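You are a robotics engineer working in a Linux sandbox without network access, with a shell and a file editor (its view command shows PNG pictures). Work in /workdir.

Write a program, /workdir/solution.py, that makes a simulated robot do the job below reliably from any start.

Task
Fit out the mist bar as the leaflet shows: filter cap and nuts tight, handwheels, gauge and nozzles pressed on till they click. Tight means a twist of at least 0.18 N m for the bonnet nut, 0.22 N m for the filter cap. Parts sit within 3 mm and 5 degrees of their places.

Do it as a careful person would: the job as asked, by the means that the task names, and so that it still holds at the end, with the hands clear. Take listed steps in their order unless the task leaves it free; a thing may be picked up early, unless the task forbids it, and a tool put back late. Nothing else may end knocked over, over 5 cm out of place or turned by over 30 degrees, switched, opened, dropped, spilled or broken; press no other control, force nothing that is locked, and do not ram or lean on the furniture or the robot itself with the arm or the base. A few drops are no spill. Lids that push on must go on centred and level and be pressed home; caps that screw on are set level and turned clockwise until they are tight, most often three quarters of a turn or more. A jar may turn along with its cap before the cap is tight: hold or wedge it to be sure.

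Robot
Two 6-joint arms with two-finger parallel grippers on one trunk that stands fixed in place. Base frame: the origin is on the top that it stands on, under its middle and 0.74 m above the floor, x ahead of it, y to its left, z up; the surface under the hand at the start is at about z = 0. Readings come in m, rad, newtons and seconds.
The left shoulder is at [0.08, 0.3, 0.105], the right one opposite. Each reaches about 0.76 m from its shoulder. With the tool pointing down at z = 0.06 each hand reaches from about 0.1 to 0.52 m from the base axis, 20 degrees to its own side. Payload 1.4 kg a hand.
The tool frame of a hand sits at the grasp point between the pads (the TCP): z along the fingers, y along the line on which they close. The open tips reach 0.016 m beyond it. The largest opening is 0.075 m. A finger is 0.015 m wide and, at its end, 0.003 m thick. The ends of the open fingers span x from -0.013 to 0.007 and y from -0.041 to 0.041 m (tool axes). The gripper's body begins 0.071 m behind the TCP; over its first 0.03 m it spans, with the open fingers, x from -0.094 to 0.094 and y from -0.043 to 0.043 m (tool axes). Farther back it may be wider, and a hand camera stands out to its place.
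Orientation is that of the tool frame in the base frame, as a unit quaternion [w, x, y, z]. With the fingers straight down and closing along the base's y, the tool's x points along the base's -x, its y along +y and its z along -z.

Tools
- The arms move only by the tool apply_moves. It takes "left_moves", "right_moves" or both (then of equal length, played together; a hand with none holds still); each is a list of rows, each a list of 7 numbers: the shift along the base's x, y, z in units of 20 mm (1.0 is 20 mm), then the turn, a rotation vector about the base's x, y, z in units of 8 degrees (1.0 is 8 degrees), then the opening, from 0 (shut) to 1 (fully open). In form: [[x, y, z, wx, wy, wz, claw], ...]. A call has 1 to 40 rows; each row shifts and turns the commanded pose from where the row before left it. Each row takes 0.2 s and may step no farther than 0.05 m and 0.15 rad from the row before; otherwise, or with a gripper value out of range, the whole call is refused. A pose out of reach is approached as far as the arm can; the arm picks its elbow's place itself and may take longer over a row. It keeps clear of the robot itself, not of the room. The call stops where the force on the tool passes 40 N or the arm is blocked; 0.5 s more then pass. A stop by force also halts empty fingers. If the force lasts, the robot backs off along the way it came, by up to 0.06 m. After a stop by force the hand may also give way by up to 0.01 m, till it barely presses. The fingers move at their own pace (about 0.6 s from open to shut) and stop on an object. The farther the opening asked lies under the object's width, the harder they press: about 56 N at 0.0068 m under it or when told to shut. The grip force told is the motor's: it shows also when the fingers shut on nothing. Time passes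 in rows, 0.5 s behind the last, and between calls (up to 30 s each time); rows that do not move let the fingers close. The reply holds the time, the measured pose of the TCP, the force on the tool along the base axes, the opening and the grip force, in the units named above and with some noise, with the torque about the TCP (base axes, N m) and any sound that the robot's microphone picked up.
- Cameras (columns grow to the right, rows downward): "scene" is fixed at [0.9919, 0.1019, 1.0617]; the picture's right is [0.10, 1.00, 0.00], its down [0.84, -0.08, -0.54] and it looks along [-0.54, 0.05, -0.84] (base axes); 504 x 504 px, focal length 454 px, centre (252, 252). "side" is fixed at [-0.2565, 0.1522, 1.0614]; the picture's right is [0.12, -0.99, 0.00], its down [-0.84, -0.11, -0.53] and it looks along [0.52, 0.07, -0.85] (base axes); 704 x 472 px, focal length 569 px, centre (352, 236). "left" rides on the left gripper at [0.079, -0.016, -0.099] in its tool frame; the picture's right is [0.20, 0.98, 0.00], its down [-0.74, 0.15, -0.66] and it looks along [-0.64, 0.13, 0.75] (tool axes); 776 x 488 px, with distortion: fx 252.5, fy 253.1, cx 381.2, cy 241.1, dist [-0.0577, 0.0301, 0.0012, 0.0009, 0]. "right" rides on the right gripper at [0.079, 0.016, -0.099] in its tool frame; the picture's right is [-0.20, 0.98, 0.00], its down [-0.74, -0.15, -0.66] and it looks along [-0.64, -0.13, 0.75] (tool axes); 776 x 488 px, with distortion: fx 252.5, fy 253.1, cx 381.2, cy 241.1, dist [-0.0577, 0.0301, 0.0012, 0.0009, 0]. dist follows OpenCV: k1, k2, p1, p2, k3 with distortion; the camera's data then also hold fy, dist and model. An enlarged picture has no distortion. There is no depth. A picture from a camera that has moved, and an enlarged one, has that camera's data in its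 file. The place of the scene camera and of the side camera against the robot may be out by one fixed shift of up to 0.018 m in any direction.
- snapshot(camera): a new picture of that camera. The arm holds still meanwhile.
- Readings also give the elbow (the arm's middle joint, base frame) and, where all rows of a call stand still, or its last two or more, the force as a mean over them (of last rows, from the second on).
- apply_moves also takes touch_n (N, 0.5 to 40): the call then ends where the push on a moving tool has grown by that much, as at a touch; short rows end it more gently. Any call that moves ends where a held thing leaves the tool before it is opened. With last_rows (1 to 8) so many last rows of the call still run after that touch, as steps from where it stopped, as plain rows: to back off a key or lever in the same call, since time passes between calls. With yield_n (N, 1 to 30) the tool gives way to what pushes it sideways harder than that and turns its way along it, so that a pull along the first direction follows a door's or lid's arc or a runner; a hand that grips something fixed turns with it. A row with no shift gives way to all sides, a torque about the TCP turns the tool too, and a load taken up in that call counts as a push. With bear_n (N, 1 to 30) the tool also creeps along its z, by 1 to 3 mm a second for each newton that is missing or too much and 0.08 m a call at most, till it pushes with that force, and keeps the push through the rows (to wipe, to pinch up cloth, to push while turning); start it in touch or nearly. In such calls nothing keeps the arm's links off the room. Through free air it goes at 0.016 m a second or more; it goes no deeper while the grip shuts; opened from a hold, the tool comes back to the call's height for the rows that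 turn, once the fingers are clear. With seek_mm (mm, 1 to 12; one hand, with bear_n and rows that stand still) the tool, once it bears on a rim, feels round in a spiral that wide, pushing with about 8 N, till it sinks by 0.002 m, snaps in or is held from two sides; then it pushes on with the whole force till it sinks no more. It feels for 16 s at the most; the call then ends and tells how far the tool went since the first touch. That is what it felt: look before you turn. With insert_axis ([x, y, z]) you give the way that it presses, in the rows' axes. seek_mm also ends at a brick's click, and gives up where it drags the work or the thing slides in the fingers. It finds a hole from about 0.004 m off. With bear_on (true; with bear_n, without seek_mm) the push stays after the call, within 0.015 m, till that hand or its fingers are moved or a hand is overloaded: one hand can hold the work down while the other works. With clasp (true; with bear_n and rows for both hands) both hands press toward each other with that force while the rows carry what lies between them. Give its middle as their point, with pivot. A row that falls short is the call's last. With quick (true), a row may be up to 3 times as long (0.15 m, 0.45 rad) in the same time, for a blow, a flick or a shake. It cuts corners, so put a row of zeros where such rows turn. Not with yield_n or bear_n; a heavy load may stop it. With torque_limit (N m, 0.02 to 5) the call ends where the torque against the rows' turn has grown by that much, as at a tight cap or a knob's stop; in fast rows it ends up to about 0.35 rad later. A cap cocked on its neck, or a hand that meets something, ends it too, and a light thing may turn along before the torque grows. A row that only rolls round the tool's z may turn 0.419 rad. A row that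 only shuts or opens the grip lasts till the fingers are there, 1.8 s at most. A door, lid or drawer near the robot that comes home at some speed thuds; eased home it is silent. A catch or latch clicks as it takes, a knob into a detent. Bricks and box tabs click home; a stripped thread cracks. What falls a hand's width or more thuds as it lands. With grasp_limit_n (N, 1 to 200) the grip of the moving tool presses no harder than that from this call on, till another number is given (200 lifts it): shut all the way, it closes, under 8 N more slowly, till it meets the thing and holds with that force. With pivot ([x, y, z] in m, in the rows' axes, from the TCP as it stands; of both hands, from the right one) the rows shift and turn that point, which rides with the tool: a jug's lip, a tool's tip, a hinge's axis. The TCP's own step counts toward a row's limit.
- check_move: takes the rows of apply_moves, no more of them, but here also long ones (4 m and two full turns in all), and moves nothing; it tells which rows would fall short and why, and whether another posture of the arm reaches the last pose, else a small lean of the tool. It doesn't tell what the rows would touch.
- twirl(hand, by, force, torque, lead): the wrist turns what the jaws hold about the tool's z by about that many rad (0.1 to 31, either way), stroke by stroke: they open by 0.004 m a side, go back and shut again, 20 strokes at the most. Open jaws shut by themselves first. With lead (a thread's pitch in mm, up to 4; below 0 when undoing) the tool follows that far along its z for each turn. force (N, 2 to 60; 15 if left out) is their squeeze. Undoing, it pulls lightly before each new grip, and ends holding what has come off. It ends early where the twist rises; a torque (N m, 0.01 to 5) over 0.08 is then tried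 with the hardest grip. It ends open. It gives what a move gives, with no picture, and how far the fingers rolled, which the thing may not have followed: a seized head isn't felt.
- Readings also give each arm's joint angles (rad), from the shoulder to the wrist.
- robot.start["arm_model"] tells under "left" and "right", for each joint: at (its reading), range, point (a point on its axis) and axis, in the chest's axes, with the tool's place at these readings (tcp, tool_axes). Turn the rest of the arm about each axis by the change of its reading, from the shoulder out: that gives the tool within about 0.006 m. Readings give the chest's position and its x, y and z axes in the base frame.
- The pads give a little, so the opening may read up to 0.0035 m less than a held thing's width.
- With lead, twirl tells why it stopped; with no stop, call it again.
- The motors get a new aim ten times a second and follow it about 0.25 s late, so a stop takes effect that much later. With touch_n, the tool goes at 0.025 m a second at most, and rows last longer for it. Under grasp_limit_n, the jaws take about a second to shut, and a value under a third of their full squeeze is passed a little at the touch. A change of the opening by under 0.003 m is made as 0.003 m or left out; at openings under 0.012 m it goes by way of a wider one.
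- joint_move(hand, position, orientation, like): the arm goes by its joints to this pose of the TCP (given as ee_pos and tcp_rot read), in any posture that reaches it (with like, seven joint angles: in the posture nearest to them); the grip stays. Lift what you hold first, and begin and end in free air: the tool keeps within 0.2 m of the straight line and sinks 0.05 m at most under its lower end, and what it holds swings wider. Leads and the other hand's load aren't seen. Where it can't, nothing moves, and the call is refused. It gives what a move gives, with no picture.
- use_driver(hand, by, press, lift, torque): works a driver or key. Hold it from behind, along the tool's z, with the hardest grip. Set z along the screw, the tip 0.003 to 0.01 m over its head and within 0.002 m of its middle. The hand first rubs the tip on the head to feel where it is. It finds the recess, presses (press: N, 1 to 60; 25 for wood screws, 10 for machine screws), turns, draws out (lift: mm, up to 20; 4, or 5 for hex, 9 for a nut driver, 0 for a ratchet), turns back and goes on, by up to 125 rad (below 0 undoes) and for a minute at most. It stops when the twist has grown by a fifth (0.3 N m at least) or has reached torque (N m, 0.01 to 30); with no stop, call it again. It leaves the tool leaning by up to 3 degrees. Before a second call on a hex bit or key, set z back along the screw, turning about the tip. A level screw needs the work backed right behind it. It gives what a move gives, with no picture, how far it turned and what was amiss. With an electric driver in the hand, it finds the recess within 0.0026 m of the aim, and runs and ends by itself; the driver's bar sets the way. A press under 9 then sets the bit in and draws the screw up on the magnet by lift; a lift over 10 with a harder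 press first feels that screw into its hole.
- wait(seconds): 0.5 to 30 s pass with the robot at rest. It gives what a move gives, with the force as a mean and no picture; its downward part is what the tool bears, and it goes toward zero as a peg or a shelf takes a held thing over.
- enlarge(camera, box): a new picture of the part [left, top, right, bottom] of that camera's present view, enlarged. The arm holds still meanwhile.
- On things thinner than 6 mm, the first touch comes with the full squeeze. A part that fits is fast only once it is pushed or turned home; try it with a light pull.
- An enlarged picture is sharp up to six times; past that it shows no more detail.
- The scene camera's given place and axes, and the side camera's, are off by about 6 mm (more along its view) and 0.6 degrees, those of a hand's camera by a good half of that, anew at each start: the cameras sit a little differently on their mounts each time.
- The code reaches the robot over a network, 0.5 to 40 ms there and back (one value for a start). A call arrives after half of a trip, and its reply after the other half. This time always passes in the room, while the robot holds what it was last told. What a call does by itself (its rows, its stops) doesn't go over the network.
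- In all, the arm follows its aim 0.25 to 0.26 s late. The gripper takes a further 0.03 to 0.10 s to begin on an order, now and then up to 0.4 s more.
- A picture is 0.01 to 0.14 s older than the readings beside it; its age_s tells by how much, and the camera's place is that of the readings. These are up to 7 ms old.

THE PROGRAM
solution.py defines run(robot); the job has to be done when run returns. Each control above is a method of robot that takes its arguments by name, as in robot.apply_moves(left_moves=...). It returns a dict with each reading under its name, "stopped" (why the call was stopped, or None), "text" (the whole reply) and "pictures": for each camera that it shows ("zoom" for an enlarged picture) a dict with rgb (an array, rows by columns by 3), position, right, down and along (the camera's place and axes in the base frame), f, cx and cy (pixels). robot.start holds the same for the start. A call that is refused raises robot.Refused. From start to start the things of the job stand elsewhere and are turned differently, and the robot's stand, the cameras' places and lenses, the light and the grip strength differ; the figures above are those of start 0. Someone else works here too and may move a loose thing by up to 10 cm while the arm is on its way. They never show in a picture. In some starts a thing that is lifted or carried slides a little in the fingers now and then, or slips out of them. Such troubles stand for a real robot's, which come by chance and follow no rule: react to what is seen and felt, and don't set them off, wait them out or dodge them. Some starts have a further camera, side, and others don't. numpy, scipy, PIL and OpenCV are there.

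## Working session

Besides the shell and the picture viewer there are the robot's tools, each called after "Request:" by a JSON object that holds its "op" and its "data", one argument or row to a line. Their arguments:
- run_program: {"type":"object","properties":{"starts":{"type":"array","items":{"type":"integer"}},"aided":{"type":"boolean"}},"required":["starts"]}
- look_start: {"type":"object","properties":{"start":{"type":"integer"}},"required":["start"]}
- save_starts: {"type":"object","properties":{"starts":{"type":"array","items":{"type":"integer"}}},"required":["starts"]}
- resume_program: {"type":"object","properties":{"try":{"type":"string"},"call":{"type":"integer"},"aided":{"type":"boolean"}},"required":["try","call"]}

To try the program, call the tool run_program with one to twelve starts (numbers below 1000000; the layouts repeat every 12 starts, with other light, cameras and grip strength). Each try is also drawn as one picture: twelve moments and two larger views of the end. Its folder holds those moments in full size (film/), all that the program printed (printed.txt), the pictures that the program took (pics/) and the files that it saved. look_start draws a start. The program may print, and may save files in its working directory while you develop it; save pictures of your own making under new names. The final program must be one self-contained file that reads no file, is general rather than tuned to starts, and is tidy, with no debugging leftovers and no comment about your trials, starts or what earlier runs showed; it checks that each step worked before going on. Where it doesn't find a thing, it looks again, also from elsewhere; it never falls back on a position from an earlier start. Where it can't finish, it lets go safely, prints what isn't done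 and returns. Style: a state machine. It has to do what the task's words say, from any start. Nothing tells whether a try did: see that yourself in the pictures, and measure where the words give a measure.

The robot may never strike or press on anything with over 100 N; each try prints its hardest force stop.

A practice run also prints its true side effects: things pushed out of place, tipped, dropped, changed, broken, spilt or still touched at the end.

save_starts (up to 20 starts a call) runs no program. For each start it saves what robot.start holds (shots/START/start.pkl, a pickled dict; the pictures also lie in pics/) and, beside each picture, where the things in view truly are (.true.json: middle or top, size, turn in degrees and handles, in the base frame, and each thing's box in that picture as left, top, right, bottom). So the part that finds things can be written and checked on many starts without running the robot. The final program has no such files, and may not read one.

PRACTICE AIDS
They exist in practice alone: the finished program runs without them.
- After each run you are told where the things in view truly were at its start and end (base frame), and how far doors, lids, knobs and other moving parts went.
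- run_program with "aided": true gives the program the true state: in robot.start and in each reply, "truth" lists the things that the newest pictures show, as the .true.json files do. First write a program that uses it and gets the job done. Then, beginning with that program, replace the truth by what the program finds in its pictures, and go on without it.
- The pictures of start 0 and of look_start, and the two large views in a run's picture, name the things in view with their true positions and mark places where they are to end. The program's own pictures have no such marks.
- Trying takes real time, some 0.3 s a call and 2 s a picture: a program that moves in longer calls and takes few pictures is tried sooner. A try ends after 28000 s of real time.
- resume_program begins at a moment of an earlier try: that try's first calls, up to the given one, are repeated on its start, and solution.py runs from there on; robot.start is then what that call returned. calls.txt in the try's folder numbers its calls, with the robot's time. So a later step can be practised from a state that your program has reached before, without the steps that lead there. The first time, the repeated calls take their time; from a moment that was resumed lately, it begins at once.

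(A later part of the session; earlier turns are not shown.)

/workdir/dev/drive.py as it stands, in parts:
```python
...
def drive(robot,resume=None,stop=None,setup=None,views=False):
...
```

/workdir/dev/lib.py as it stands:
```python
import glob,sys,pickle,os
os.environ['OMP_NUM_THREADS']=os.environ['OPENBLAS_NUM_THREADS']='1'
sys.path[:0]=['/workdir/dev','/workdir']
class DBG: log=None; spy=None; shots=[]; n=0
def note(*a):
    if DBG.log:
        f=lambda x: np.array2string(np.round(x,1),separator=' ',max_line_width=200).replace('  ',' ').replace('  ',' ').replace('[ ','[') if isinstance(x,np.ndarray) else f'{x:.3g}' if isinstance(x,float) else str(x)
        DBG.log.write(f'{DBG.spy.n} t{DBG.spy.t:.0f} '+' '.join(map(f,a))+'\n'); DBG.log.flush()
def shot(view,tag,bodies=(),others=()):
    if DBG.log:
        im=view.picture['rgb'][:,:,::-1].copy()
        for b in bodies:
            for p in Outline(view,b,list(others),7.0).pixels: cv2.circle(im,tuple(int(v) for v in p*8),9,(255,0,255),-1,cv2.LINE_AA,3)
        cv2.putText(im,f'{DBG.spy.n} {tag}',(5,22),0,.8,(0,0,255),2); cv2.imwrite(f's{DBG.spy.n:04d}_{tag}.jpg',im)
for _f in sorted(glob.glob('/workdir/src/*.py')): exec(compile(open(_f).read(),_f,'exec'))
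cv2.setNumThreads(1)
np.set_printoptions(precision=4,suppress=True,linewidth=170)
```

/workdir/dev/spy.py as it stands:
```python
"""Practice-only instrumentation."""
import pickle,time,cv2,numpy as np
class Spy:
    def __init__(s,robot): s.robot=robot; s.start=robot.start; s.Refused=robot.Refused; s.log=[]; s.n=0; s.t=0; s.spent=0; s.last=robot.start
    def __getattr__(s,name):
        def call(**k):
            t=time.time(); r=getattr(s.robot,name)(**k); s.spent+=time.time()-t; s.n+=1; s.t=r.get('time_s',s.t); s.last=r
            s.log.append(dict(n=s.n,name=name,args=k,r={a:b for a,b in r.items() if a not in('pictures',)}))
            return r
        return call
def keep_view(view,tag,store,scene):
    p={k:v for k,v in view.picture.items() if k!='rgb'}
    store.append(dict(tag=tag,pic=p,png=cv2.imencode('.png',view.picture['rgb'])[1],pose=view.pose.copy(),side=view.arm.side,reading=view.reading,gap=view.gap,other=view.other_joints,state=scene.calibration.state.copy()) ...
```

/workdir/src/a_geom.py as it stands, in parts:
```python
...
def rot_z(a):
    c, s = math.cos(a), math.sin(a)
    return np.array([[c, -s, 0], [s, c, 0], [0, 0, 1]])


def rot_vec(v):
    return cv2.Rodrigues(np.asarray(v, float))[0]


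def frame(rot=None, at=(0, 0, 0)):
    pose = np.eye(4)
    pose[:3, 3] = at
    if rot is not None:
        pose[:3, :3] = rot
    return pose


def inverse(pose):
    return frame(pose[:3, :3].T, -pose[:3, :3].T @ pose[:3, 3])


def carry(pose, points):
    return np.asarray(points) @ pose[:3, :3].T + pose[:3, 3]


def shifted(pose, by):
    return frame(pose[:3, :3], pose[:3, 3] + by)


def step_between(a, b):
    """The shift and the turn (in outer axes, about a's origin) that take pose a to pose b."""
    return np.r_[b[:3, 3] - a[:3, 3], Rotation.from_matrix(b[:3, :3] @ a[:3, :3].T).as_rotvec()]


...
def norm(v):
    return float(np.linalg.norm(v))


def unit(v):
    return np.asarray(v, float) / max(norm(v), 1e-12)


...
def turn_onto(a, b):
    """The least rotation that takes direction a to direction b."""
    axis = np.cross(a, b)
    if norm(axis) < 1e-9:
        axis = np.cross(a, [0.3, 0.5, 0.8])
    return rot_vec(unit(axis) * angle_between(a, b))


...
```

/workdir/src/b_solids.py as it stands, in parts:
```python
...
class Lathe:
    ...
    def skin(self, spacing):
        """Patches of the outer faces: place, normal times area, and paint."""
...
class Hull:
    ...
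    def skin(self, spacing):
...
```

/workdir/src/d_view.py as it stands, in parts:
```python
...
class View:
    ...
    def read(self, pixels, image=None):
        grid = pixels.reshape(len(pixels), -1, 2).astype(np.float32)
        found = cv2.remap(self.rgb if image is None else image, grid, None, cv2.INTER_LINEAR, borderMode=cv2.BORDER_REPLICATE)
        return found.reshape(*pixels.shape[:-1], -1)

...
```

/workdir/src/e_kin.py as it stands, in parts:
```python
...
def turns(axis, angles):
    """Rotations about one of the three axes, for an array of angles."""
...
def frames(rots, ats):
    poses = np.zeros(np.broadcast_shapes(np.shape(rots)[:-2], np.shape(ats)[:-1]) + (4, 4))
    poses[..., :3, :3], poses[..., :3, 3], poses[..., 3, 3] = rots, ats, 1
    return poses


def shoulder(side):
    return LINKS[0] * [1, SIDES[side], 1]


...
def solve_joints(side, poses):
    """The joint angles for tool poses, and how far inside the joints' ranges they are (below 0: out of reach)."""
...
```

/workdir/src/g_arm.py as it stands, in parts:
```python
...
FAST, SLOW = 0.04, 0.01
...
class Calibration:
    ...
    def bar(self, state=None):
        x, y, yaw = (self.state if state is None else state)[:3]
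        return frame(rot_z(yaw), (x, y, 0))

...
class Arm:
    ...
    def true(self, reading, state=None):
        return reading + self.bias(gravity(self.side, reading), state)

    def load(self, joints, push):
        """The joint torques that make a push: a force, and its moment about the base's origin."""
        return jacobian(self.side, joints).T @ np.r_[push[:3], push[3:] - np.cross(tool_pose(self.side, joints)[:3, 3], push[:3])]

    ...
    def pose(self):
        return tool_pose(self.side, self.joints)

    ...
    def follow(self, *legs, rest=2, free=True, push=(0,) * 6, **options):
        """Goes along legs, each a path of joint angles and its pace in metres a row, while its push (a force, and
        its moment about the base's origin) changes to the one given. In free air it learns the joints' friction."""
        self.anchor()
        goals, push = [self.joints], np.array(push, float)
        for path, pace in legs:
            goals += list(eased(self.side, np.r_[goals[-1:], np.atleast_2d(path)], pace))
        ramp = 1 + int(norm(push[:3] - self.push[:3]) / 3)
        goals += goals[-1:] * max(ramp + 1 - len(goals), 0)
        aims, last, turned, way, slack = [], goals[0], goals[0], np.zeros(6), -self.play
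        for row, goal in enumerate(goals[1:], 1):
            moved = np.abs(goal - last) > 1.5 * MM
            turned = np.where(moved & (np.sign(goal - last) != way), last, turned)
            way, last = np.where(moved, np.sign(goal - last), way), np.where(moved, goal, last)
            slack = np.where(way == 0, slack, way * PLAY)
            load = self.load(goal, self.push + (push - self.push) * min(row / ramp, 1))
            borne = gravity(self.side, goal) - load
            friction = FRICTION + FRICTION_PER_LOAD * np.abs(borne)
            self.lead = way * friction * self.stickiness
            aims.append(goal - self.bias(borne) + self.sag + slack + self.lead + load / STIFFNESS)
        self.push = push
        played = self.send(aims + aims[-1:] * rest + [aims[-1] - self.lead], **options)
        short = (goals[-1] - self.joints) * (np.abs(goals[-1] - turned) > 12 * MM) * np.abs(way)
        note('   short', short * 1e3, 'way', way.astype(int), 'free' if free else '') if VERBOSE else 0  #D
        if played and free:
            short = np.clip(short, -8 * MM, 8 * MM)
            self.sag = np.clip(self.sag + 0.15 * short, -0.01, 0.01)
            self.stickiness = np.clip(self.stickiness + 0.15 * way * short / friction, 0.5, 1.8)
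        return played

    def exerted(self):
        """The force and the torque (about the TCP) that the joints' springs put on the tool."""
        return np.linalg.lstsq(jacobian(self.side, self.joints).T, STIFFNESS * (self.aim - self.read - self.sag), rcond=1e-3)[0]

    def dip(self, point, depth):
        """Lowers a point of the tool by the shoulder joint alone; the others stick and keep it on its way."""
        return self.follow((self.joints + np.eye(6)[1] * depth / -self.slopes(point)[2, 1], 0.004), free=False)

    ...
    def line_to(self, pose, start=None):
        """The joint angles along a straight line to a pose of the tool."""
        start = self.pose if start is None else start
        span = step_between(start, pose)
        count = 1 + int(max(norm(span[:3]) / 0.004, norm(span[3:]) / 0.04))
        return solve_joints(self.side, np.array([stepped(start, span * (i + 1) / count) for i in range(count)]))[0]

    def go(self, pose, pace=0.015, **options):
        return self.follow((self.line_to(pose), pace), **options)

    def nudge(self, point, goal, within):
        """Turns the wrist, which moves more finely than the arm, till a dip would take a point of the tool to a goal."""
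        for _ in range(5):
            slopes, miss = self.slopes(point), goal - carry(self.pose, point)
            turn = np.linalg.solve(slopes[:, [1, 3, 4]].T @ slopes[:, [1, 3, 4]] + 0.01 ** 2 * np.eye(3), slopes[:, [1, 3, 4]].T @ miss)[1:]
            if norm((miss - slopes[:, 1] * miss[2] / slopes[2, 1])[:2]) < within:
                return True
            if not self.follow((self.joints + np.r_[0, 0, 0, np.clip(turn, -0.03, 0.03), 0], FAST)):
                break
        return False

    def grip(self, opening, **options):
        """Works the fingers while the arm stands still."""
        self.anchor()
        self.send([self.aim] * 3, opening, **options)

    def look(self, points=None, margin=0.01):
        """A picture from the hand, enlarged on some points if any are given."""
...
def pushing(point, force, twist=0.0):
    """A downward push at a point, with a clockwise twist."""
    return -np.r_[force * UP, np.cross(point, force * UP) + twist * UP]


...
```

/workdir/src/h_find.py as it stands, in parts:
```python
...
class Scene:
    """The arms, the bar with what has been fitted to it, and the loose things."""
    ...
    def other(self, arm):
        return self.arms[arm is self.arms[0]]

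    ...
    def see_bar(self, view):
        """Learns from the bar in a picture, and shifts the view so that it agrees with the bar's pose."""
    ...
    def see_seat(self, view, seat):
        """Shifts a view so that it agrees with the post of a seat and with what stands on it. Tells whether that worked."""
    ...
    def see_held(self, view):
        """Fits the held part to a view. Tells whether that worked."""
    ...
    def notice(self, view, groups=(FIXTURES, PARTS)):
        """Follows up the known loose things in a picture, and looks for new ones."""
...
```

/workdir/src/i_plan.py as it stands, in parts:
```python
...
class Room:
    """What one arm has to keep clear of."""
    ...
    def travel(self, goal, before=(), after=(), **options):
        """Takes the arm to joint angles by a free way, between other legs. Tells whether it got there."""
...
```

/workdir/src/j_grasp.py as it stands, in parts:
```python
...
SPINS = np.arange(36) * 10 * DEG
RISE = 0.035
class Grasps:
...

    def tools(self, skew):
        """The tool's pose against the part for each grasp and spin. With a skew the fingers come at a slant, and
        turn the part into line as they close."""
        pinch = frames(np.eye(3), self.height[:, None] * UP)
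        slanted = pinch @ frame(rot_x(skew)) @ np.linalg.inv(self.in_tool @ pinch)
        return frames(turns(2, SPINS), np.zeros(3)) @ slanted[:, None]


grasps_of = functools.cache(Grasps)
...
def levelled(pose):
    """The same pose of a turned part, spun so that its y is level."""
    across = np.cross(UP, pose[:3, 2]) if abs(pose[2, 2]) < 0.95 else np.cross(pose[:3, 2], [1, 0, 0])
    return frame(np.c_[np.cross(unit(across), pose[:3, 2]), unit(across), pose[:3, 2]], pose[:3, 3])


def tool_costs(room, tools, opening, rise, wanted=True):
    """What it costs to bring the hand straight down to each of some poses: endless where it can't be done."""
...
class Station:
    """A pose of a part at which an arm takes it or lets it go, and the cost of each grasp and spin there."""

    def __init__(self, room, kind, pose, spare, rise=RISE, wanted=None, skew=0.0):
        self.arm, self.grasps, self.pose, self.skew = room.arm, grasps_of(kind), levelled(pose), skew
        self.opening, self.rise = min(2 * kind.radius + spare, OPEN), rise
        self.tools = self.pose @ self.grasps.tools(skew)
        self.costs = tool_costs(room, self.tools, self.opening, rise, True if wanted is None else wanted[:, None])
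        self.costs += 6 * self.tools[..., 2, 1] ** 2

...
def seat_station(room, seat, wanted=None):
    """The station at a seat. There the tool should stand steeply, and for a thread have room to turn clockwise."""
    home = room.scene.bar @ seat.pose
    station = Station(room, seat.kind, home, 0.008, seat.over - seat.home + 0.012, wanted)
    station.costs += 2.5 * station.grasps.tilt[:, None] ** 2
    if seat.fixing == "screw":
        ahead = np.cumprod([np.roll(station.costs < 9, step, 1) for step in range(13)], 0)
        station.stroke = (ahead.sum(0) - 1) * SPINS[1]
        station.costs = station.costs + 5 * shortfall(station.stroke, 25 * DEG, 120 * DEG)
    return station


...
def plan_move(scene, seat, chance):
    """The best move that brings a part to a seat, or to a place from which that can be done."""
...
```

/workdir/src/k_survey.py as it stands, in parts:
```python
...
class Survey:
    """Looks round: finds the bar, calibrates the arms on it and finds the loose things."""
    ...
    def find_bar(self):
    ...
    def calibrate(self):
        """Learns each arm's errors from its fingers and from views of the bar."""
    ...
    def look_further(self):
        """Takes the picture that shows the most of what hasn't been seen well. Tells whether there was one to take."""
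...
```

View /workdir/start0/pics/000_side.png

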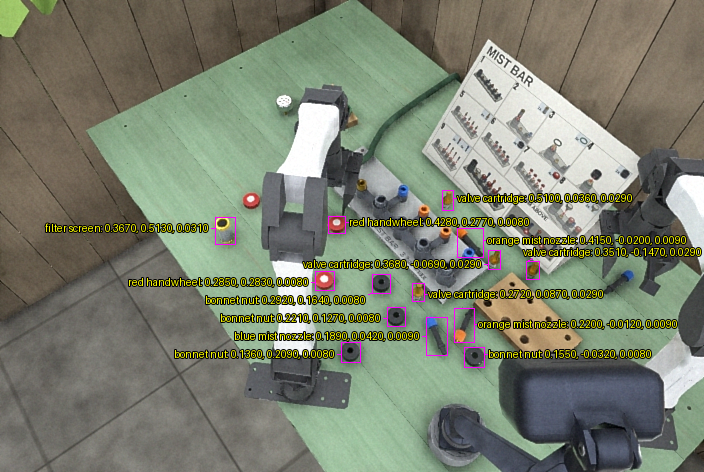

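```bash
cd /workdir
python - <<'E'
import re
def sub(path,a,b,n=1):
    s=open(path).read(); assert a in s,(path,a); open(path,'w').write(s.replace(a,b,n))
sub('src/g_arm.py','''    def nudge(self,''','''    def unswung(self, pose, point):
        """A pose, leaned a little about a point of the tool where that spares a move of the base joint, which has much play."""
        swing, wrist, pivot = self.joints[0], carry(pose, -TCP), carry(pose, point)
        sideways = np.array([-math.sin(swing), math.cos(swing), 0])
        axis = np.cross(wrist - pivot, sideways)
        lean = -axis * ((wrist - shoulder(self.side)) @ sideways) / (axis @ axis)
        return frame(rot_vec(lean), pivot) @ shifted(pose, -pivot) if norm(lean) < 1.3 * DEG else pose

    def nudge(self,''')
sub('src/g_arm.py','if played and free:','if played and free and goals[-1][2] > 1.1:')
sub('src/j_grasp.py','''    def tools(self, skew):''','''    def only(self, in_tool):
        """The one grasp that the hand has on a part."""
        twin = copy.copy(self)
        twin.in_tool, twin.height, twin.tilt = in_tool[None], np.zeros(1), np.zeros(1)
        return twin

    def tools(self, skew):''')
sub('src/j_grasp.py','''    def __init__(self, room, kind, pose, spare, rise=RISE, wanted=None, skew=0.0):
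        self.arm, self.grasps, self.pose, self.skew = room.arm, grasps_of(kind), levelled(pose), skew
''','''    def __init__(self, room, kind, pose, spare, rise=RISE, wanted=None, skew=0.0):
        self.arm, self.grasps, self.pose, self.skew = room.arm, grasps_of(kind), levelled(pose), skew
        if room.arm.held:
            self.grasps = self.grasps.only(room.arm.held.in_tool)
''')
sub('src/j_grasp.py','''    station = Station(room, seat.kind, home, 0.008, seat.over - seat.home + 0.012, wanted)''',
'''    station = Station(room, seat.kind, home, 0.012 if seat.fixing == "screw" else 0.008, seat.over - seat.home + 0.012, wanted)''')
E
cat > src/l_job.py <<'E'


SQUEEZE = {SCREEN: 25, RING: 2}
FIRMEST = {"lay": 12, "screw": 4, "press": 32}


class Job:
    """The state machine. Each state does one thing, checks it, and returns the state to go on with."""

    def __init__(self, robot):
        self.scene = Scene(robot)
        self.survey, self.chance = Survey(self.scene), np.random.default_rng(2)
        self.todo = [list(step) for step in STEPS]
        self.move = self.seat = self.tool = None
        self.slip, self.misses, self.turned = np.eye(4), 0, 0.0

    def look_round(self):
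        scene = self.scene
        if not (self.survey.find_bar() and self.survey.calibrate()):
            return None
        for _ in range(9):
            self.survey.look_further()
        scene.floor = 0
        return self.choose

    def choose(self):
        scene = self.scene
        self.todo = [step for step in self.todo if step]
        if not self.todo:
            return None
        self.seat = max(self.todo[0], key=lambda seat: min(norm((scene.bar @ seat.pose)[:3, 3] - shoulder(side)) for side in SIDES))
        self.move = plan_move(scene, self.seat, self.chance)
        if self.move is None:
            note('no move for', self.seat.kind.name)  #D
            self.todo[0].remove(self.seat)
            return self.choose
        m = self.move  #D
        note('MOVE', m.thing.kind.name, m.thing.middle * 1e3, m.arm.side, 'tilt', m.pick.grasps.tilt[m.grasp] / DEG, 'h', m.pick.grasps.height[m.grasp] * 1e3, 'skew', m.pick.skew / DEG, 'cost', m.cost, 'seat' if m.seat else 'table', (m.seat or m.put).pose[:3, 3] * 1e3)  #D
        return self.approach

    def park(self, arm):
        return np.abs(arm.joints - PARKED).max() < 0.15 or Room(self.scene, arm).travel(PARKED)

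    def hover(self, arm, tool, **options):
        """Takes the tool to a pose by a free way."""
        joints, inside = solve_joints(arm.side, tool)
        return inside > 0 and Room(self.scene, arm).travel(joints, rest=3, **options)

    def approach(self):
        scene, move = self.scene, self.move
        arm, thing, tool = move.arm, move.thing, move.pick.tool(move.grasp)
        self.park(scene.other(arm))
        arm.opening = move.pick.opening
        if not self.hover(arm, shifted(tool, RISE * UP)):
            thing.failures.append((arm, tool))
            return self.choose
        before = thing.middle
        for _ in range(3):
            view = scene.look(arm, thing.middle, 0.075)
            thing.blur = max(thing.blur, 3 * MM)
            scene.notice(view)
            shot(view, 'pick', [thing])  #D
            note('seen', thing in scene.loose, (thing.middle - before) * 1e3, 'blur', thing.blur * 1e3, 'arm off', step_between(shifted(tool, RISE * UP), arm.pose) * 1e3)  #D
            if thing not in scene.loose or norm(thing.middle - before) > 0.012:
                return self.choose
            wanted = levelled(thing.pose) @ inverse(move.pick.pose) @ tool
            self.tool = arm.unswung(wanted, (0, 0, 0.009))
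            if self.tool is not wanted:
                break
            arm.go(shifted(wanted, RISE * UP), rest=3)
        return self.grasp

    def grasp(self):
        scene, move = self.scene, self.move
        arm, thing, grasps = move.arm, move.thing, move.pick.grasps
        above = shifted(self.tool, 0.8 * RISE * UP)
        arm.follow((arm.line_to(above), 0.012), (arm.line_to(self.tool, above), 0.008))
        note('down', step_between(self.tool, arm.pose) * 1e3)  #D
        if arm.pose[2, 3] - self.tool[2, 3] > 1.5 * MM:
            arm.dip(np.zeros(3), arm.pose[2, 3] - self.tool[2, 3])
            note('down', step_between(self.tool, arm.pose) * 1e3)  #D
        tool = arm.pose
        if tool[2, 3] - self.tool[2, 3] > 3.5 * MM:
            return self.missed
        arm.grip(0, grasp_limit_n=SQUEEZE.get(thing.kind, 40))
        note('gap', arm.gap * 1e3, 'width', grasps.width[move.grasp] * 1e3, 'force', arm.reply[arm.side + '_grasp_force'], step_between(tool, arm.pose) * 1e3)  #D
        if abs(arm.gap + MM - grasps.width[move.grasp]) > 4 * MM + 0.008 * (thing.kind is RING):
            return self.missed
        seen = inverse(tool) @ levelled(thing.pose)
        planned = grasps.in_tool[move.grasp]
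        pinch = grasps.height[move.grasp] * UP
        axis = planned[:3, 2] if move.pick.skew else unit(seen[:3, 2] * [1, 0, 1])
        thing.in_tool = frame(turn_onto(planned[:3, 2], axis) @ planned[:3, :3], carry(seen, pinch) * [1, 0, 1]) @ frame(None, -pinch)
        thing.width = arm.gap
        scene.loose.remove(thing)
        arm.held = thing
        arm.go(shifted(arm.pose, RISE * UP), 0.012, rest=0, free=False)
        self.misses, self.turned = 0, 0.0
        return self.bring if self.holds() else self.lost

    def holds(self):
        arm = self.move.arm
        return arm.gap > 0.6 * arm.held.width

    def missed(self):
        move = self.move
        note('MISSED')  #D
        move.thing.failures.append((move.arm, self.tool))
        move.arm.grip(move.pick.opening)
        move.arm.go(shifted(move.arm.pose, RISE * UP), 0.012, free=False)
        move.thing.blur = 0.01
        self.scene.notice(self.scene.look(move.arm, move.thing.middle, 0.1))
        return self.choose

    def lost(self):
        arm = self.move.arm
        note('LOST', arm.gap * 1e3)  #D
        arm.held = None
        arm.grip(0.04)
        self.park(arm)
        self.survey.look_further()
        return self.choose

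    def goal(self):
        """The pose in which the held part is to end, as the arm's own readings have it."""
        move = self.move
        return self.slip @ self.scene.bar @ move.seat.pose if move.seat else move.put.pose

    def foot(self):
        """Where the held part's foot is against its goal, and how its axis leans."""
        part = inverse(self.goal()) @ self.move.arm.pose @ self.move.thing.in_tool
        return np.r_[part[:3, 3], part[:2, 2]]

    def tool_for(self, height, like=None):
        """The pose of the tool, near another, that holds the part in line over its goal with its foot so much higher."""
        goal, in_tool = shifted(self.goal(), height * UP), self.move.thing.in_tool
        part = (self.move.arm.pose if like is None else like) @ in_tool
        return frame(turn_onto(part[:3, 2], goal[:3, 2]) @ part[:3, :3], goal[:3, 3]) @ inverse(in_tool)

    def bring(self):
        scene, move = self.scene, self.move
        arm, seat = move.arm, move.seat
        self.slip = np.eye(4)
        if not self.hover(arm, self.tool_for(move.put.rise - 3 * MM, move.put.tool(move.grasp))) or not self.holds():
            return self.lost
        if not seat:
            return self.put_down
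        view = scene.look(arm)
        fit = scene.see_bar(view)
        self.slip = view.slip
        note('bar', fit and round(fit.match, 2), fit and round(fit.points), 'slip', (self.goal() - scene.bar @ seat.pose)[:3, 3] * 1e3)  #D
        return self.align

    def sight(self):
        """Measures the held part, and the post that it is to go on, in one picture."""
        scene, move = self.scene, self.move
        points = carry(move.arm.pose @ move.thing.in_tool, move.thing.kind.skin.points)
        if move.seat:
            points = np.r_[points, [carry(self.goal(), (min(move.seat.entry - 0.035, 0.03) - move.seat.home) * UP)]]
        view = scene.look(move.arm, points, 0.014)
        view.pose = inverse(self.slip) @ view.pose
        seen = scene.see_held(view)
        if move.seat and scene.see_seat(view, move.seat):
            self.slip = view.slip
        note('sight', self.foot() * 1e3, truth_of(self))  #D
        return seen

    def put_down(self):
        move = self.move
        self.sight()
        move.arm.go(self.tool_for(0), 0.008, free=False)
        move.thing.pose = levelled(move.put.pose)
        self.scene.loose.append(move.thing)
        self.let_go()
        return self.choose

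    def align(self):
        """Brings the part's foot over the mouth of its seat."""
        move = self.move
        arm, seat, mouth = move.arm, move.seat, move.seat.entry - move.seat.home
        for _ in range(6):
            self.sight()
            if not self.holds():
                return self.lost
            foot = self.foot()
            off, lean, height = norm(foot[:2]), norm(foot[3:]), foot[2] - mouth
            if off < 3.5 * MM and lean < 2 * DEG and 2.5 * MM < height < 0.012:
                return self.enter
            level = mouth + 7 * MM if off < 3.5 * MM or seat.over == seat.entry else max(foot[2], mouth + 7 * MM)
            arm.go(arm.unswung(self.tool_for(level), move.thing.in_tool[:3, 3]), 0.008, rest=3)
        return self.enter

    def enter(self):
        """Aims the foot finely and lowers it into the mouth."""
        move = self.move
        arm, seat, foot = move.arm, move.seat, move.thing.in_tool[:3, 3]
        mouth = seat.entry - seat.home
        aside = 1.5 * MM * (self.misses > 1) * rot_z(2.4 * self.misses)[0]
        arm.nudge(foot, carry(self.goal(), (mouth - MM) * UP + aside), 0.5 * MM)
        note('nudged', self.foot() * 1e3)  #D
        for _ in range(2):
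            arm.dip(foot, self.foot()[2] - mouth + 7 * MM)
            note('dipped', self.foot() * 1e3, 'depth', (mouth - self.foot()[2]) * 1e3)  #D
            if self.foot()[2] < mouth - 3.5 * MM:
                return self.push_home
        self.sight()  #D
        self.misses += 1
        arm.dip(foot, self.foot()[2] - mouth - 7 * MM)
        return self.align if self.misses < 5 else None

    def push_home(self):
        """Takes the part down its seat, and pushes harder while it sticks."""
        arm, seat, force = self.move.arm, self.move.seat, 0
        self.slip = shifted(self.slip, self.goal()[:3, :2] @ self.foot()[:2])
        arm.heard = ""
        while force <= FIRMEST[seat.fixing]:
            height = self.foot()[2]
            step = 3 * MM if force else np.clip(height - 2 * MM, 4 * MM, 0.012)
            arm.go(self.tool_for(height - step), 0.005, free=False, push=pushing(self.goal()[:3, 3], force))
            note('F', force, self.foot() * 1e3, arm.exerted()[:3], arm.heard)  #D
            if "click" in arm.heard or self.foot()[2] < -0.012:
                break
            force += 4 * (height - self.foot()[2] < 0.4 * step)
        if seat.fixing == "screw":
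            return self.screw
        self.let_go()
        return self.inspect

    def turning(self, angle):
        """The joint angles that turn the tool clockwise about the seat's axis."""
        arm, axis = self.move.arm, frame(None, self.goal()[:3, 3])
        angles = np.linspace(0, -angle, 2 + int(abs(angle) / (2 * DEG)))[1:]
        return solve_joints(arm.side, axis @ frames(turns(2, angles), np.zeros(3)) @ inverse(axis) @ arm.pose)[0]

    def room_to_turn(self, sign):
        arm, axis = self.move.arm, frame(None, self.goal()[:3, 3])
        tools = axis @ frames(turns(2, -sign * SPINS[1:19]), np.zeros(3)) @ inverse(axis) @ arm.pose
        return SPINS[np.cumprod(tool_costs(Room(self.scene, arm), tools, self.move.put.opening, 0) < 9).sum()]

    def screw(self):
        """One stroke: turns the part clockwise and, unless it is tight, takes a new grip further back."""
        move = self.move
        arm, angle = move.arm, self.room_to_turn(1)
        for _ in range(int(angle / (30 * DEG))):  #D
            arm.follow((self.turning(30 * DEG), 0.03), free=False, push=pushing(self.goal()[:3, 3], 4))  #D
            self.turned += 30 * DEG  #D
            note('turn', self.turned / DEG, self.foot() * 1e3, 'exerted', arm.exerted()[:3], round(arm.exerted()[5], 2), 'read', round(arm.wrench[5], 2), arm.heard, truth_of(self))  #D
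            if arm.exerted()[5] < -0.45:  #D
                self.turned = 99  #D
                break  #D
        if self.turned > 4 * math.pi or angle < 30 * DEG and self.room_to_turn(-1) < 30 * DEG:
            self.let_go()
            return self.inspect
        arm.follow(free=False)
        arm.grip(move.put.opening)
        arm.follow((self.turning(-self.room_to_turn(-1)), FAST))
        note('back', self.foot() * 1e3)  #D
        arm.grip(0, grasp_limit_n=15)
        note('regrip', arm.gap * 1e3, arm.reply[arm.side + '_grasp_force'], self.foot() * 1e3)  #D
        return self.screw

    def let_go(self):
        arm = self.move.arm
        arm.follow(free=False, rest=0)
        arm.grip(self.move.put.opening)
        arm.held = None
        arm.go(shifted(arm.pose, self.move.put.rise * UP), 0.012, free=False)

    def inspect(self):
        """Looks whether the part sits at its home."""
        scene, move = self.scene, self.move
        seat, thing = move.seat, move.thing
        view = scene.look(move.arm, carry(self.goal(), [(0, 0, thing.kind.height), (0, 0, 0.02 - seat.home)]), 0.03)
        view.pose = inverse(self.slip) @ view.pose
        thing.pose = seat.pose
        scene.fitted.append(thing)
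        scene.see_seat(view, seat)
        note('FITTED', thing.kind.name, truth_of(self))  #D
        self.todo[0].remove(seat)
        return self.choose
E
cat >> dev/lib.py <<'E'
def truth_of(job):
    """true place of the listed thing of the moved kind that is nearest to the seat: in the bar frame against the seat's xy"""
    T=DBG.spy and getattr(DBG.spy,'truth',None); m=job.move
    if not T or not m.seat: return ''
    key=m.thing.kind.name.split()[-1]; c=[t for t in T if key in t['name']]
    if not c: return ''
    at=(job.scene.bar@m.seat.pose)[:3,3]; g=lambda t: np.array(t.get('middle',t.get('top')))
    t=min(c,key=lambda t:norm(g(t)[:2]-at[:2]))
    return 'TRUE '+str(np.round((g(t)-at*[1,1,0])@job.scene.bar[:3,:3]*1e3,1))+' '+str({k:v for k,v in t.items() if k not in('name','box','middle','size','top')})
E
sed -i "s/s.last=r$/s.last=r; s.truth=r.get('truth',getattr(s,'truth',None))/" dev/spy.py
cat > solution.py <<'E'
import sys; sys.path.insert(0,'/workdir/dev')
from drive import *
def run(robot): drive(robot,views=False,stop=lambda job,name: job.scene.arms[0].robot.n>700)
E
python -c "
import json; d=json.load(open('shots/3/pics/000_scene.true.json')) if 0 else None
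import glob; f=glob.glob('shots/3/**/*.true.json',recursive=True)[0]; print(f); print(open(f).read()[:500])"; python -c "import solution"
```

```text
shots/3/pics/000_side.true.json
{"time_s": 0.0, "things": [{"name": "valve cartridge", "centre": [0.494, -0.529, 0.029], "size": [0.023, 0.023, 0.058], "yaw": 173.0, "tilt": 0, "foot_top_z": [0.0, 0.058], "box": [420, 274, 431, 301]}, {"name": "valve cartridge", "centre": [0.34, -0.651, 0.029], "size": [0.023, 0.023, 0.058], "yaw": 0.0, "tilt": 0, "foot_top_z": [0.0, 0.058], "box": [426, 307, 438, 338]}, {"name": "valve cartridge", "centre": [0.314, -0.561, 0.029], "size": [0.023, 0.023, 0.058], "yaw": -149.0, "tilt": 0, "foot
```

```bash
cd /workdir; python - <<'E'
s=open('dev/lib.py').read(); s=s[:s.index('def truth_of')]
s+='''def truth_of(job):
    """true place of the listed thing of the moved kind that is nearest to the seat: in the bar frame against the seat's xy"""
    T=DBG.spy and getattr(DBG.spy,'truth',None); m=job.move
    if not T or not m.seat: return ''
    if isinstance(T,dict): T=T.get('things',[])
    key=m.thing.kind.name.split()[-1]; c=[t for t in T if key in t['name'] and 'centre' in t]
    if not c: return ''
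    at=(job.scene.bar@m.seat.pose)[:3,3]; g=lambda t: np.array(t['centre'])
    t=min(c,key=lambda t:norm(g(t)[:2]-at[:2]))
    if norm(g(t)[:2]-at[:2])>.03: return ''
    return 'TRUE %s z%s yaw %s tilt %s'%(np.round(((g(t)-at)@job.scene.bar[:3,:3])[:2]*1e3),np.round(np.array(t.get('foot_top_z',[0]))*1e3),t.get('yaw'),t.get('tilt'))
'''
open('dev/lib.py','w').write(s)
E
python -c "import solution"
```

```text
(no output)
```

Request:
{"op": "run_program", "data": {
  "starts": [3,6],
  "aided": true
}}

```text
start 3: the program ran to its end; ended at 500 s after 246 calls; force stops 0; side effects: mb core4 is still touched; picture: runs/018_start3/film.png
truly, at the start (base frame, m): valve cartridge middle [0.494, -0.529, 0.029], turned 173.0 degrees; valve cartridge middle [0.34, -0.651, 0.029], turned 0.0 degrees; valve cartridge middle [0.314, -0.561, 0.029], turned -149.0 degrees; valve cartridge middle [0.25, -0.559, 0.029], turned -121.0 degrees; filter screen middle [0.571, -0.01, 0.031], turned 50.0 degrees; sealing ring middle [0.433, -0.03, 0.031], turned -88.0 degrees; bonnet nut middle [0.348, -0.049, 0.008], turned -43.0 degrees; red handwheel middle [0.11, -0.456, 0.008], turned 112.0 degrees; blue mist nozzle middle [0.278, -0.413, 0.014], turned -180.0 degrees; bonnet nut middle [0.122, -0.169, 0.008], turned -6.0 degrees; red handwheel middle [0.148, -0.039, 0.008], turned -177.0 degrees; orange mist nozzle middle [0.467, -0.401, 0.009], turned 25.0 degrees; bonnet nut middle [0.274, -0.634, 0.008], turned 93.0 degrees; red handwheel middle [0.242, -0.271, 0.008], turned 74.0 degrees; orange mist nozzle middle [0.133, -0.583, 0.009], turned -20.0 degrees; bonnet nut middle [0.566, -0.681, 0.008], turned -5.0 degrees
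truly, at the end (base frame, m): valve cartridge middle [0.494, -0.529, 0.029], turned 173.0 degrees; valve cartridge middle [0.34, -0.651, 0.029], turned 0.0 degrees; valve cartridge middle [0.35, -0.5, 0.07], turned -79.0 degrees; valve cartridge middle [0.351, -0.43, 0.103], turned -71.0 degrees; filter screen middle [0.351, -0.155, 0.071], turned 50.0 degrees; sealing ring middle [0.438, -0.024, 0.03], turned -85.0 degrees; bonnet nut middle [0.348, -0.049, 0.008], turned -43.0 degrees; red handwheel middle [0.11, -0.456, 0.008], turned 112.0 degrees; blue mist nozzle middle [0.278, -0.413, 0.014], turned -180.0 degrees; bonnet nut middle [0.122, -0.169, 0.008], turned -6.0 degrees; red handwheel middle [0.148, -0.039, 0.008], turned -177.0 degrees; orange mist nozzle middle [0.467, -0.401, 0.009], turned 25.0 degrees; bonnet nut middle [0.274, -0.634, 0.008], turned 93.0 degrees; red handwheel middle [0.242, -0.271, 0.008], turned 74.0 degrees; orange mist nozzle middle [0.133, -0.583, 0.009], turned -20.0 degrees; bonnet nut middle [0.566, -0.681, 0.008], turned -5.0 degrees

start 6: the program ran to its end; ended at 1606 s after 711 calls; force stops 0; side effects: none; picture: runs/018_start6/film.png
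truly, at the start (base frame, m): valve cartridge middle [0.599, -0.626, 0.029], turned -43.0 degrees; valve cartridge middle [0.284, -0.382, 0.029], turned -150.0 degrees; valve cartridge middle [0.33, -0.638, 0.029], turned 156.0 degrees; valve cartridge middle [0.484, -0.582, 0.029], turned -95.0 degrees; filter screen middle [0.513, -0.147, 0.031], turned -178.0 degrees; sealing ring middle [0.459, 0.061, 0.031], turned -103.0 degrees; bonnet nut middle [0.256, -0.275, 0.008], turned 88.0 degrees; red handwheel middle [0.143, -0.08, 0.008], turned -80.0 degrees; blue mist nozzle middle [0.139, -0.43, 0.009], turned -106.0 degrees; bonnet nut middle [0.204, -0.087, 0.008], turned -101.0 degrees; red handwheel middle [0.261, -0.189, 0.008], turned 118.0 degrees; orange mist nozzle middle [0.577, -0.509, 0.009], turned 42.0 degrees; bonnet nut middle [0.257, -0.462, 0.008], turned 171.0 degrees; red handwheel middle [0.184, -0.204, 0.008], turned -121.0 degrees; orange mist nozzle middle [0.463, -0.364, 0.009], turned -81.0 degrees; bonnet nut middle [0.214, -0.549, 0.008], turned -21.0 degrees
truly, at the end (base frame, m): valve cartridge middle [0.35, -0.33, 0.07], turned 11.0 degrees; valve cartridge middle [0.349, -0.19, 0.07], turned -26.0 degrees; valve cartridge middle [0.35, -0.4, 0.07], turned 6.0 degrees; valve cartridge middle [0.35, -0.26, 0.07], turned -57.0 degrees; filter screen middle [0.35, -0.055, 0.071], turned 173.0 degrees; sealing ring middle [0.459, 0.059, 0.031], turned -102.0 degrees; bonnet nut middle [0.35, -0.26, 0.067], turned -49.0 degrees; red handwheel middle [0.349, -0.4, 0.096], turned -44.0 degrees; blue mist nozzle middle [0.139, -0.43, 0.009], turned -106.0 degrees; bonnet nut middle [0.35, -0.33, 0.067], turned -24.0 degrees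; red handwheel middle [0.089, -0.182, 0.008], turned 144.0 degrees; orange mist nozzle middle [0.577, -0.509, 0.009], turned 42.0 degrees; bonnet nut middle [0.35, -0.4, 0.066], turned -180.0 degrees; red handwheel middle [0.35, -0.33, 0.096], turned -100.0 degrees; orange mist nozzle middle [0.463, -0.364, 0.009], turned -81.0 degrees; bonnet nut middle [0.35, -0.19, 0.067], turned -168.0 degrees
```

```bash
cd /workdir; grep -v '> ' runs/018_start6/log.txt | cut -c1-190 | head -150
```

```text
52 t138 MOVE filter screen [514.4 -153.7 30.4] right tilt 15 h 62 skew 0 cost 2 seat [-135. 0. 39.]
57 t157 seen True [2.4 -0.4 -1.4] blur 1.1 arm off [-0.5 2.6 -1.9 1.7 1.2 8.2]
59 t159 seen True [1.2 4.1 -1.6] blur 1.1 arm off [3. 0.1 -2. 6.8 3.3 2.3]
61 t160 seen True [1.9 -0.5 -1.8] blur 1.09 arm off [-0.5 5. -5.1 1.5 11.6 3.5]
63 t166 down [-0.6 -0.3 -2.5 -1.7 4.6 -2.1]
64 t168 gap 30 width 30.6 force 22.6 [-0. 0. -0. 0. 0. -0.1]
67 t175 bar 0.88 596 slip [1. 0.1 0.5]
68 t175 held 1 0.91 201 [0.1 0.1 0. 1.7 1.7 -0.6]
68 t175 seat 0.83 42 [0.1 -1. 0.8]
68 t175 sight [1.2 -3. 48.4 -18.8 9. ] TRUE [-1. -9.] z[ 89. 152.] yaw 172.0 tilt 1
71 t179 nudged [-0.4 0. 48.8 -15.4 -2.7]
72 t181 dipped [-0.6 -0.6 42.2 -27.5 10.8] depth 2.8
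73 t183 dipped [-0.8 -0.6 41.4 -28.9 12.3] depth 3.57
74 t187 F 0 [-1.4 -1.3 35.5 12.1 -5.5] [1.8 1.3 -1.5] 
75 t189 F 0 [-1.3 -1.3 29.7 10. -3.5] [-0.6 -1. -3.7] 
76 t191 F 0 [-1.1 -1.4 22.2 7.7 -1.5] [0.5 -0.1 -2.2] 
77 t194 F 0 [-1. -1.3 13.7 6.5 -0.8] [0.6 0.1 -1.6] 
78 t196 F 0 [-1. -1.1 5.6 6.1 -0.7] [-0.3 -0.2 -2. ] 
79 t198 F 0 [-1. -1. 5.4 6.2 -0.9] [-0.1 -0.8 -2.3] 
80 t199 F 4 [-0.6 -1.4 -0.3 0.6 5.2] [2.2 1.8 -1.3] 
81 t201 F 4 [-0.8 -1.2 -1.2 3.7 1.5] [-0.3 -0.8 -5.5] 
82 t202 F 8 [-0.6 -1.2 -1.3 3.8 0.9] [-0.1 -1. -10.1] 
83 t204 F 12 [-0.6 -1.1 -1.6 4.2 -0. ] [0.6 0.2 -13.1] 
87 t210 seat 0.9 196 [-1.4 -0.9 0. ]
87 t210 FITTED filter screen TRUE [-3. -5.] z[ 40. 102.] yaw 173.0 tilt 0
87 t210 MOVE sealing ring [464.4 65.6 31.1] right tilt -30 h 4 skew 0 cost 3.88 seat [-135.  0. 64.5]
90 t222 seen True [2.2 -10.5 0.2] blur 0.969 arm off [0.1 2.1 -0.1 5. -1.1 1.6]
92 t224 seen True [-0.3 -7.6 -0.2] blur 0.973 arm off [2.5 -9.7 -1. -4. 1.6 3.7]
94 t226 seen True [3.1 -10.6 0. ] blur 0.972 arm off [-1.9 -6.3 0.1 0.6 0.6 0.9]
96 t231 down [0.1 -0.9 -0.9 -3.8 1.5 -0.9]
97 t234 gap 54.2 width 54.8 force 5.8 [0. 0.1 0. 0.3 -0.2 -0. ]
98 t236 cut short: stopped in row 6 (right hand): the held thing left the tool; the commanded pose is now the measured one []
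100 t241 LOST 0
106 t258 no move for sealing ring
106 t258 MOVE filter cap [329.4 250.3 16.8] right tilt 37.5 h 17.5 skew 0 cost 1.07 seat [-135.  0. 70.5]
109 t266 seen True [10.9 -8.2 3.9] blur 1.31 arm off [-4.3 2.3 1.2 6.5 -3.8 10.4]
109 t266 MOVE filter cap [340.3 242.2 20.7] right tilt 37.5 h 17.5 skew 0 cost 1.07 seat [-135.  0. 70.5]
111 t268 seen True [-0.8 0.1 0.1] blur 1.3 arm off [1.5 -1.2 -4.8 -9.1 3.2 -0.9]
112 t272 down [-0.3 -0.2 -2.8 -3.1 3.5 -1.6]
113 t274 gap 52.6 width 54.4 force 35.5 [-0. 0. -0. 0. 0. -0.]
116 t282 bar 0.81 146 slip [-1.1 1.4 0.8]
117 t282 held 1 0.54 38 [0.5 0.4 0.9 -6.4 -25.2 4.9]
117 t282 seat 0.74 90 [0.8 -0.1 0.1]
117 t282 sight [2.2 -0.8 34.6 5.9 7.6] 
119 t284 held 1 0.45 32 [-0.1 0. 0.2 -3.2 -1.6 2.3]
119 t284 seat 0.86 48 [-0.1 -0.1 0.5]
119 t284 sight [-0.4 -0.6 19.7 20.6 12.5] 
120 t286 nudged [-0. -0.2 19.6 18.6 11. ]
121 t288 dipped [0.4 -0.4 7. -0.9 37.9] depth 6.55
122 t291 F 0 [0.1 0.6 6. 12.6 19.2] [-6.1 -0.7 -4.5] 
123 t293 F 4 [0.1 0.5 5.8 12.7 15.2] [-2.6 0.5 -6. ] 
124 t296 turn 30 [-0.3 0.5 5.9 23.5 3.9] exerted [-0.7 -0.3 -4.2] -0.03 read 0.06  
125 t299 turn 60 [-0.9 1.3 6.4 25.5 -19.5] exerted [1.1 1.2 -2.9] -0.17 read 0.02  
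126 t302 turn 90 [-0.8 2.1 6. 12. -37.1] exerted [0.5 1. -2.8] -0.28 read 0.08  
127 t306 turn 120 [-0.4 2.7 5.8 -9.6 -39.2] exerted [0.4 2.9 -2.5] -0.74 read 0  
131 t311 seat 0.42 58 [-2. 0.9 2.9]
131 t311 FITTED filter cap 
131 t311 MOVE cartridge [279.5 -382.6 29.1] right tilt 0 h 44 skew 0 cost 8.4e-09 seat [0. 0. 38.5]
133 t318 seen True [1. 0.6 -0.9] blur 1.04 arm off [-0.2 0.6 0.2 3.5 -3.3 2. ]
134 t322 down [1.2 -0.6 1.1 -1.9 -2.3 -0.8]
135 t324 gap 10.9 width 11.8 force 31.6 [-0. 0. -0. 0. 0.1 0. ]
138 t334 bar 0.9 288 slip [0.2 -0.2 0.2]
139 t334 held 1 0.85 124 [-0.1 0.1 -0.6 2.9 -3.3 0.5]
139 t334 seat 0.87 56 [0.3 0.2 1. ]
139 t334 sight [-1.1 -0.8 33.4 2.5 -2.7] TRUE [-5. -3.] z[ 73. 132.] yaw -28.0 tilt 1
144 t341 nudged [-1.3 1.2 33.6 -2.3 -11.7]
145 t343 dipped [-0.6 -0.3 21.6 -23.4 25.1] depth 3.85
146 t346 F 0 [-0.5 -0.4 17.6 2. -10. ] [-0.8 -1.7 -5.5] 
147 t348 F 4 [-1. -0.5 17.3 1.9 -3.8] [0.2 -1. -5.8] 
148 t349 F 8 [-0.4 -0.8 10.7 -3.1 4. ] [1.8 0.2 -5.1] 
149 t351 F 8 [-0.2 -0.8 4.5 -1.7 2.7] [2.4 0.7 -4.8] 
150 t353 F 8 [-0.1 -0.9 0.4 -1.3 1.9] [1.8 -0.4 -6.8] 
151 t355 F 8 [-0. -0.9 -0.3 -1.3 1.6] [-0.8 -1.8 -10.3] 
152 t357 F 12 [0.3 -0.6 -0.3 -2.4 -0.5] [-1.2 -1.2 -14.7] 
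156 t362 seat 0.68 80 [-0.9 -0.5 -0. ]
156 t362 FITTED cartridge TRUE [-3. -2.] z[41. 99.] yaw -28.0 tilt 0
156 t362 MOVE cartridge [325. -639.4 29.1] right tilt 0 h 44 skew 0 cost 6.17e-06 seat [210. 0. 38.5]
159 t376 seen True [-0.3 0.5 -0.4] blur 1.04 arm off [-1.7 -3.3 2. -20.1 3.9 -3.7]
160 t380 down [-1.7 1.3 -0.6 5.7 -2. -0.8]
161 t382 gap 10.9 width 11.8 force 30.9 [-0.1 -0.2 0. -0. -0.6 -0.7]
165 t396 bar 0.82 253 slip [-0. -0.8 0.7]
166 t396 held 1 0.79 123 [-2.2 0.1 -1. 1.9 -23.1 0.6]
166 t396 seat 0.86 38 [0.2 -0.2 -0. ]
166 t396 sight [-3.6 -2.3 32.9 18.2 -3.3] TRUE [-6.  1.] z[ 73. 131.] yaw 6.0 tilt 1
168 t398 held 1 0.79 121 [-0. -0. 0. 0.8 -0.6 0. ]
168 t398 seat 0.96 40 [-0.3 -0.7 -0.5]
168 t398 sight [-1.1 0.8 32.1 8.6 -0.2] TRUE [-4.  4.] z[ 72. 130.] yaw 6.0 tilt 0
172 t403 nudged [-0.3 0.9 32.4 -0.1 1. ]
173 t406 dipped [-0.6 -0.6 21.2 6.8 40.1] depth 4.31
174 t409 F 0 [0.1 0.9 17.3 -3.8 -15.5] [0.2 -0.3 -4.8] 
175 t411 F 4 [0. 0.7 15.2 -2.2 -7.3] [3.1 -0.5 -3. ] 
176 t412 F 4 [-0. 0.5 13.3 -2.2 -7.2] [3.3 -0.6 -3.1] 
177 t414 F 4 [-0. 0.5 11.6 -2.1 -6.5] [2.6 -0.9 -3.5] 
178 t415 F 4 [-0.1 0.5 10.7 -2.1 -6.6] [1.4 -1. -4.5] 
179 t417 F 8 [-0.2 0. 4.1 0.6 5.7] [-0.3 0.2 -5.9] 
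180 t419 F 8 [-0.3 -0.1 0.4 0.5 3.9] [-1.8 0.5 -8.4] 
181 t421 F 8 [-0.3 0.2 0.2 -0.9 -4.2] [0. -0.3 -9.7] 
182 t422 F 12 [0.2 0.4 0.4 -3.1 -5.7] [0.9 -0.1 -13.7] 
186 t428 seat 0.87 88 [-0.1 0.3 0.4]
186 t428 FITTED cartridge TRUE [-3.  2.] z[41. 99.] yaw 6.0 tilt 0
186 t428 MOVE cartridge [477.1 -585.6 28.1] right tilt -15 h 44 skew 0 cost 0.276 seat [70. 0. 38.5]
189 t441 seen True [0.7 -1.9 -1. ] blur 1.01 arm off [-0.7 -0.8 3.7 -3.1 -7.9 -3.6]
190 t444 down [-1. 0.3 1.5 -3.8 -3.1 2.3]
191 t446 down [-1.1 0.2 1.4 -3.6 -2.8 2. ]
192 t448 gap 10.5 width 11.8 force 39.4 [-0.4 0.3 -0.9 1.5 1.5 0. ]
195 t455 bar 0.83 376 slip [0.1 -0.1 -0.3]
196 t455 held 1 0.76 82 [0.3 0.1 -0.7 0.3 -15.4 0.4]
196 t455 seat 0.81 33 [-0.4 0.4 1.2]
196 t455 sight [0.2 -1.6 34.9 -13.8 4.4] TRUE [-3. -2.] z[ 76. 134.] yaw -55.0 tilt 1
201 t462 nudged [0.1 0.6 35.2 -13.3 -3.9]
202 t464 dipped [-0.2 -1.1 22.1 -4.9 46.1] depth 3.45
203 t466 dipped [-0.3 -1.1 22. -4.6 46.3] depth 3.48
204 t466 held 1 0.75 76 [0.1 -0.1 -0.3 4.8 -8.9 1.7]
204 t466 seat 0.85 28 [-0.5 -0.1 0.7]
204 t466 sight [0.2 -1.1 21.7 -13.3 52.1] TRUE [-3. -0.] z[ 63. 122.] yaw -55.0 tilt 2
206 t469 held 1 0.73 78 [0.4 0.2 -0.8 -2.1 3. -0.5]
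206 t469 seat 0.81 32 [-0.2 -0. 0.6]
206 t469 sight [0.4 0.5 32.4 -18.7 7.7] TRUE [-3. -0.] z[ 74. 132.] yaw -55.0 tilt 0
211 t475 nudged [0.4 0.5 32.5 -18.7 7.6]
212 t478 dipped [0.2 -0.9 22.3 -12.6 45.9] depth 3.18
213 t480 dipped [0.2 -0.9 22.1 -12.5 46.9] depth 3.45
214 t480 held 1 0.73 75 [-0.1 -0.1 0.1 2.9 -5.6 1. ]
214 t480 seat 0.86 28 [0.1 0. -0.1]
214 t480 sight [0.2 -1.1 22.1 -17.1 51.4] TRUE [-3. -0.] z[ 63. 122.] yaw -55.0 tilt 2
216 t482 held 1 0.75 78 [0.2 0.1 -0.3 -2.3 4. -0.8]
216 t482 seat 0.87 34 [-0.1 -0.1 0.3]
216 t482 sight [0.4 0.6 33.7 -21.9 3.1] TRUE [-3. -0.] z[ 75. 133.] yaw -55.0 tilt 1
220 t488 nudged [0.3 2.1 34. -21.5 -3.4]
221 t490 dipped [-0.2 0.6 22.1 -12.5 41.6] depth 3.41
222 t492 dipped [-0.2 0.6 22.1 -12.5 41.6] depth 3.41
223 t492 held 1 0.71 64 [-0.1 0. 0.2 0.4 -2.9 0.2]
223 t492 seat 0.74 18 [-0.1 0.1 -0. ]
223 t492 sight [-0. 0.4 21.9 -15.7 43.6] TRUE [-3.  1.] z[ 63. 122.] yaw -55.0 tilt 2
225 t495 held 1 0.72 76 [0.2 -0. -0.3 -0.4 2.3 -0.2]
225 t495 seat 0.86 31 [-0.3 0.2 0.2]
225 t495 sight [0.3 1.7 33.6 -21.3 -1.6] TRUE [-3.  1.] z[ 75. 133.] yaw -55.0 tilt 1
226 t496 nudged [1.2 -0.2 33. -25.8 5.4]
227 t499 dipped [1. -1.6 21.9 -19.1 47.3] depth 3.55
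228 t502 F 0 [-1.7 1.4 17.3 11.1 -14.7] [1.1 0.8 -4.1] 
229 t504 F 4 [-0.9 1.2 16.7 2.4 -13.2] [4.1 -1.4 -3.5] 
230 t506 F 8 [-0.7 0.2 14.8 2. -4. ] [1.5 -0.1 -7.9] 
231 t507 F 8 [-0.7 -0.1 11.5 2.2 -2.8] [2.2 -0.4 -6.6] 
232 t508 F 8 [-0.4 0.1 7.7 0.3 -5.7] [3.9 -1.5 -5.7] 
233 t510 F 8 [-0.3 0.2 4.3 0.2 -6. ] [3.3 -1.9 -6.1] 
234 t511 F 8 [-0.2 0.4 0.7 0.1 -4.9] [2.6 -0.8 -6.3] 
235 t513 F 8 [-0.1 0.7 -0.2 -0.6 -6.8] [1.4 -0.2 -9. ] 
236 t514 F 12 [-0.8 0.6 0. 3. -7.2] [1.4 0.2 -13.6] 
240 t520 seat 0.8 78 [0.5 1.2 -0.9]
240 t520 FITTED cartridge TRUE [-2. -0.] z[41. 99.] yaw -55.0 tilt 1
240 t520 MOVE cartridge [590.3 -630.7 28. ] right tilt 45 h 44 skew 0 cost 1.54 seat [140. 0. 38.5]
```

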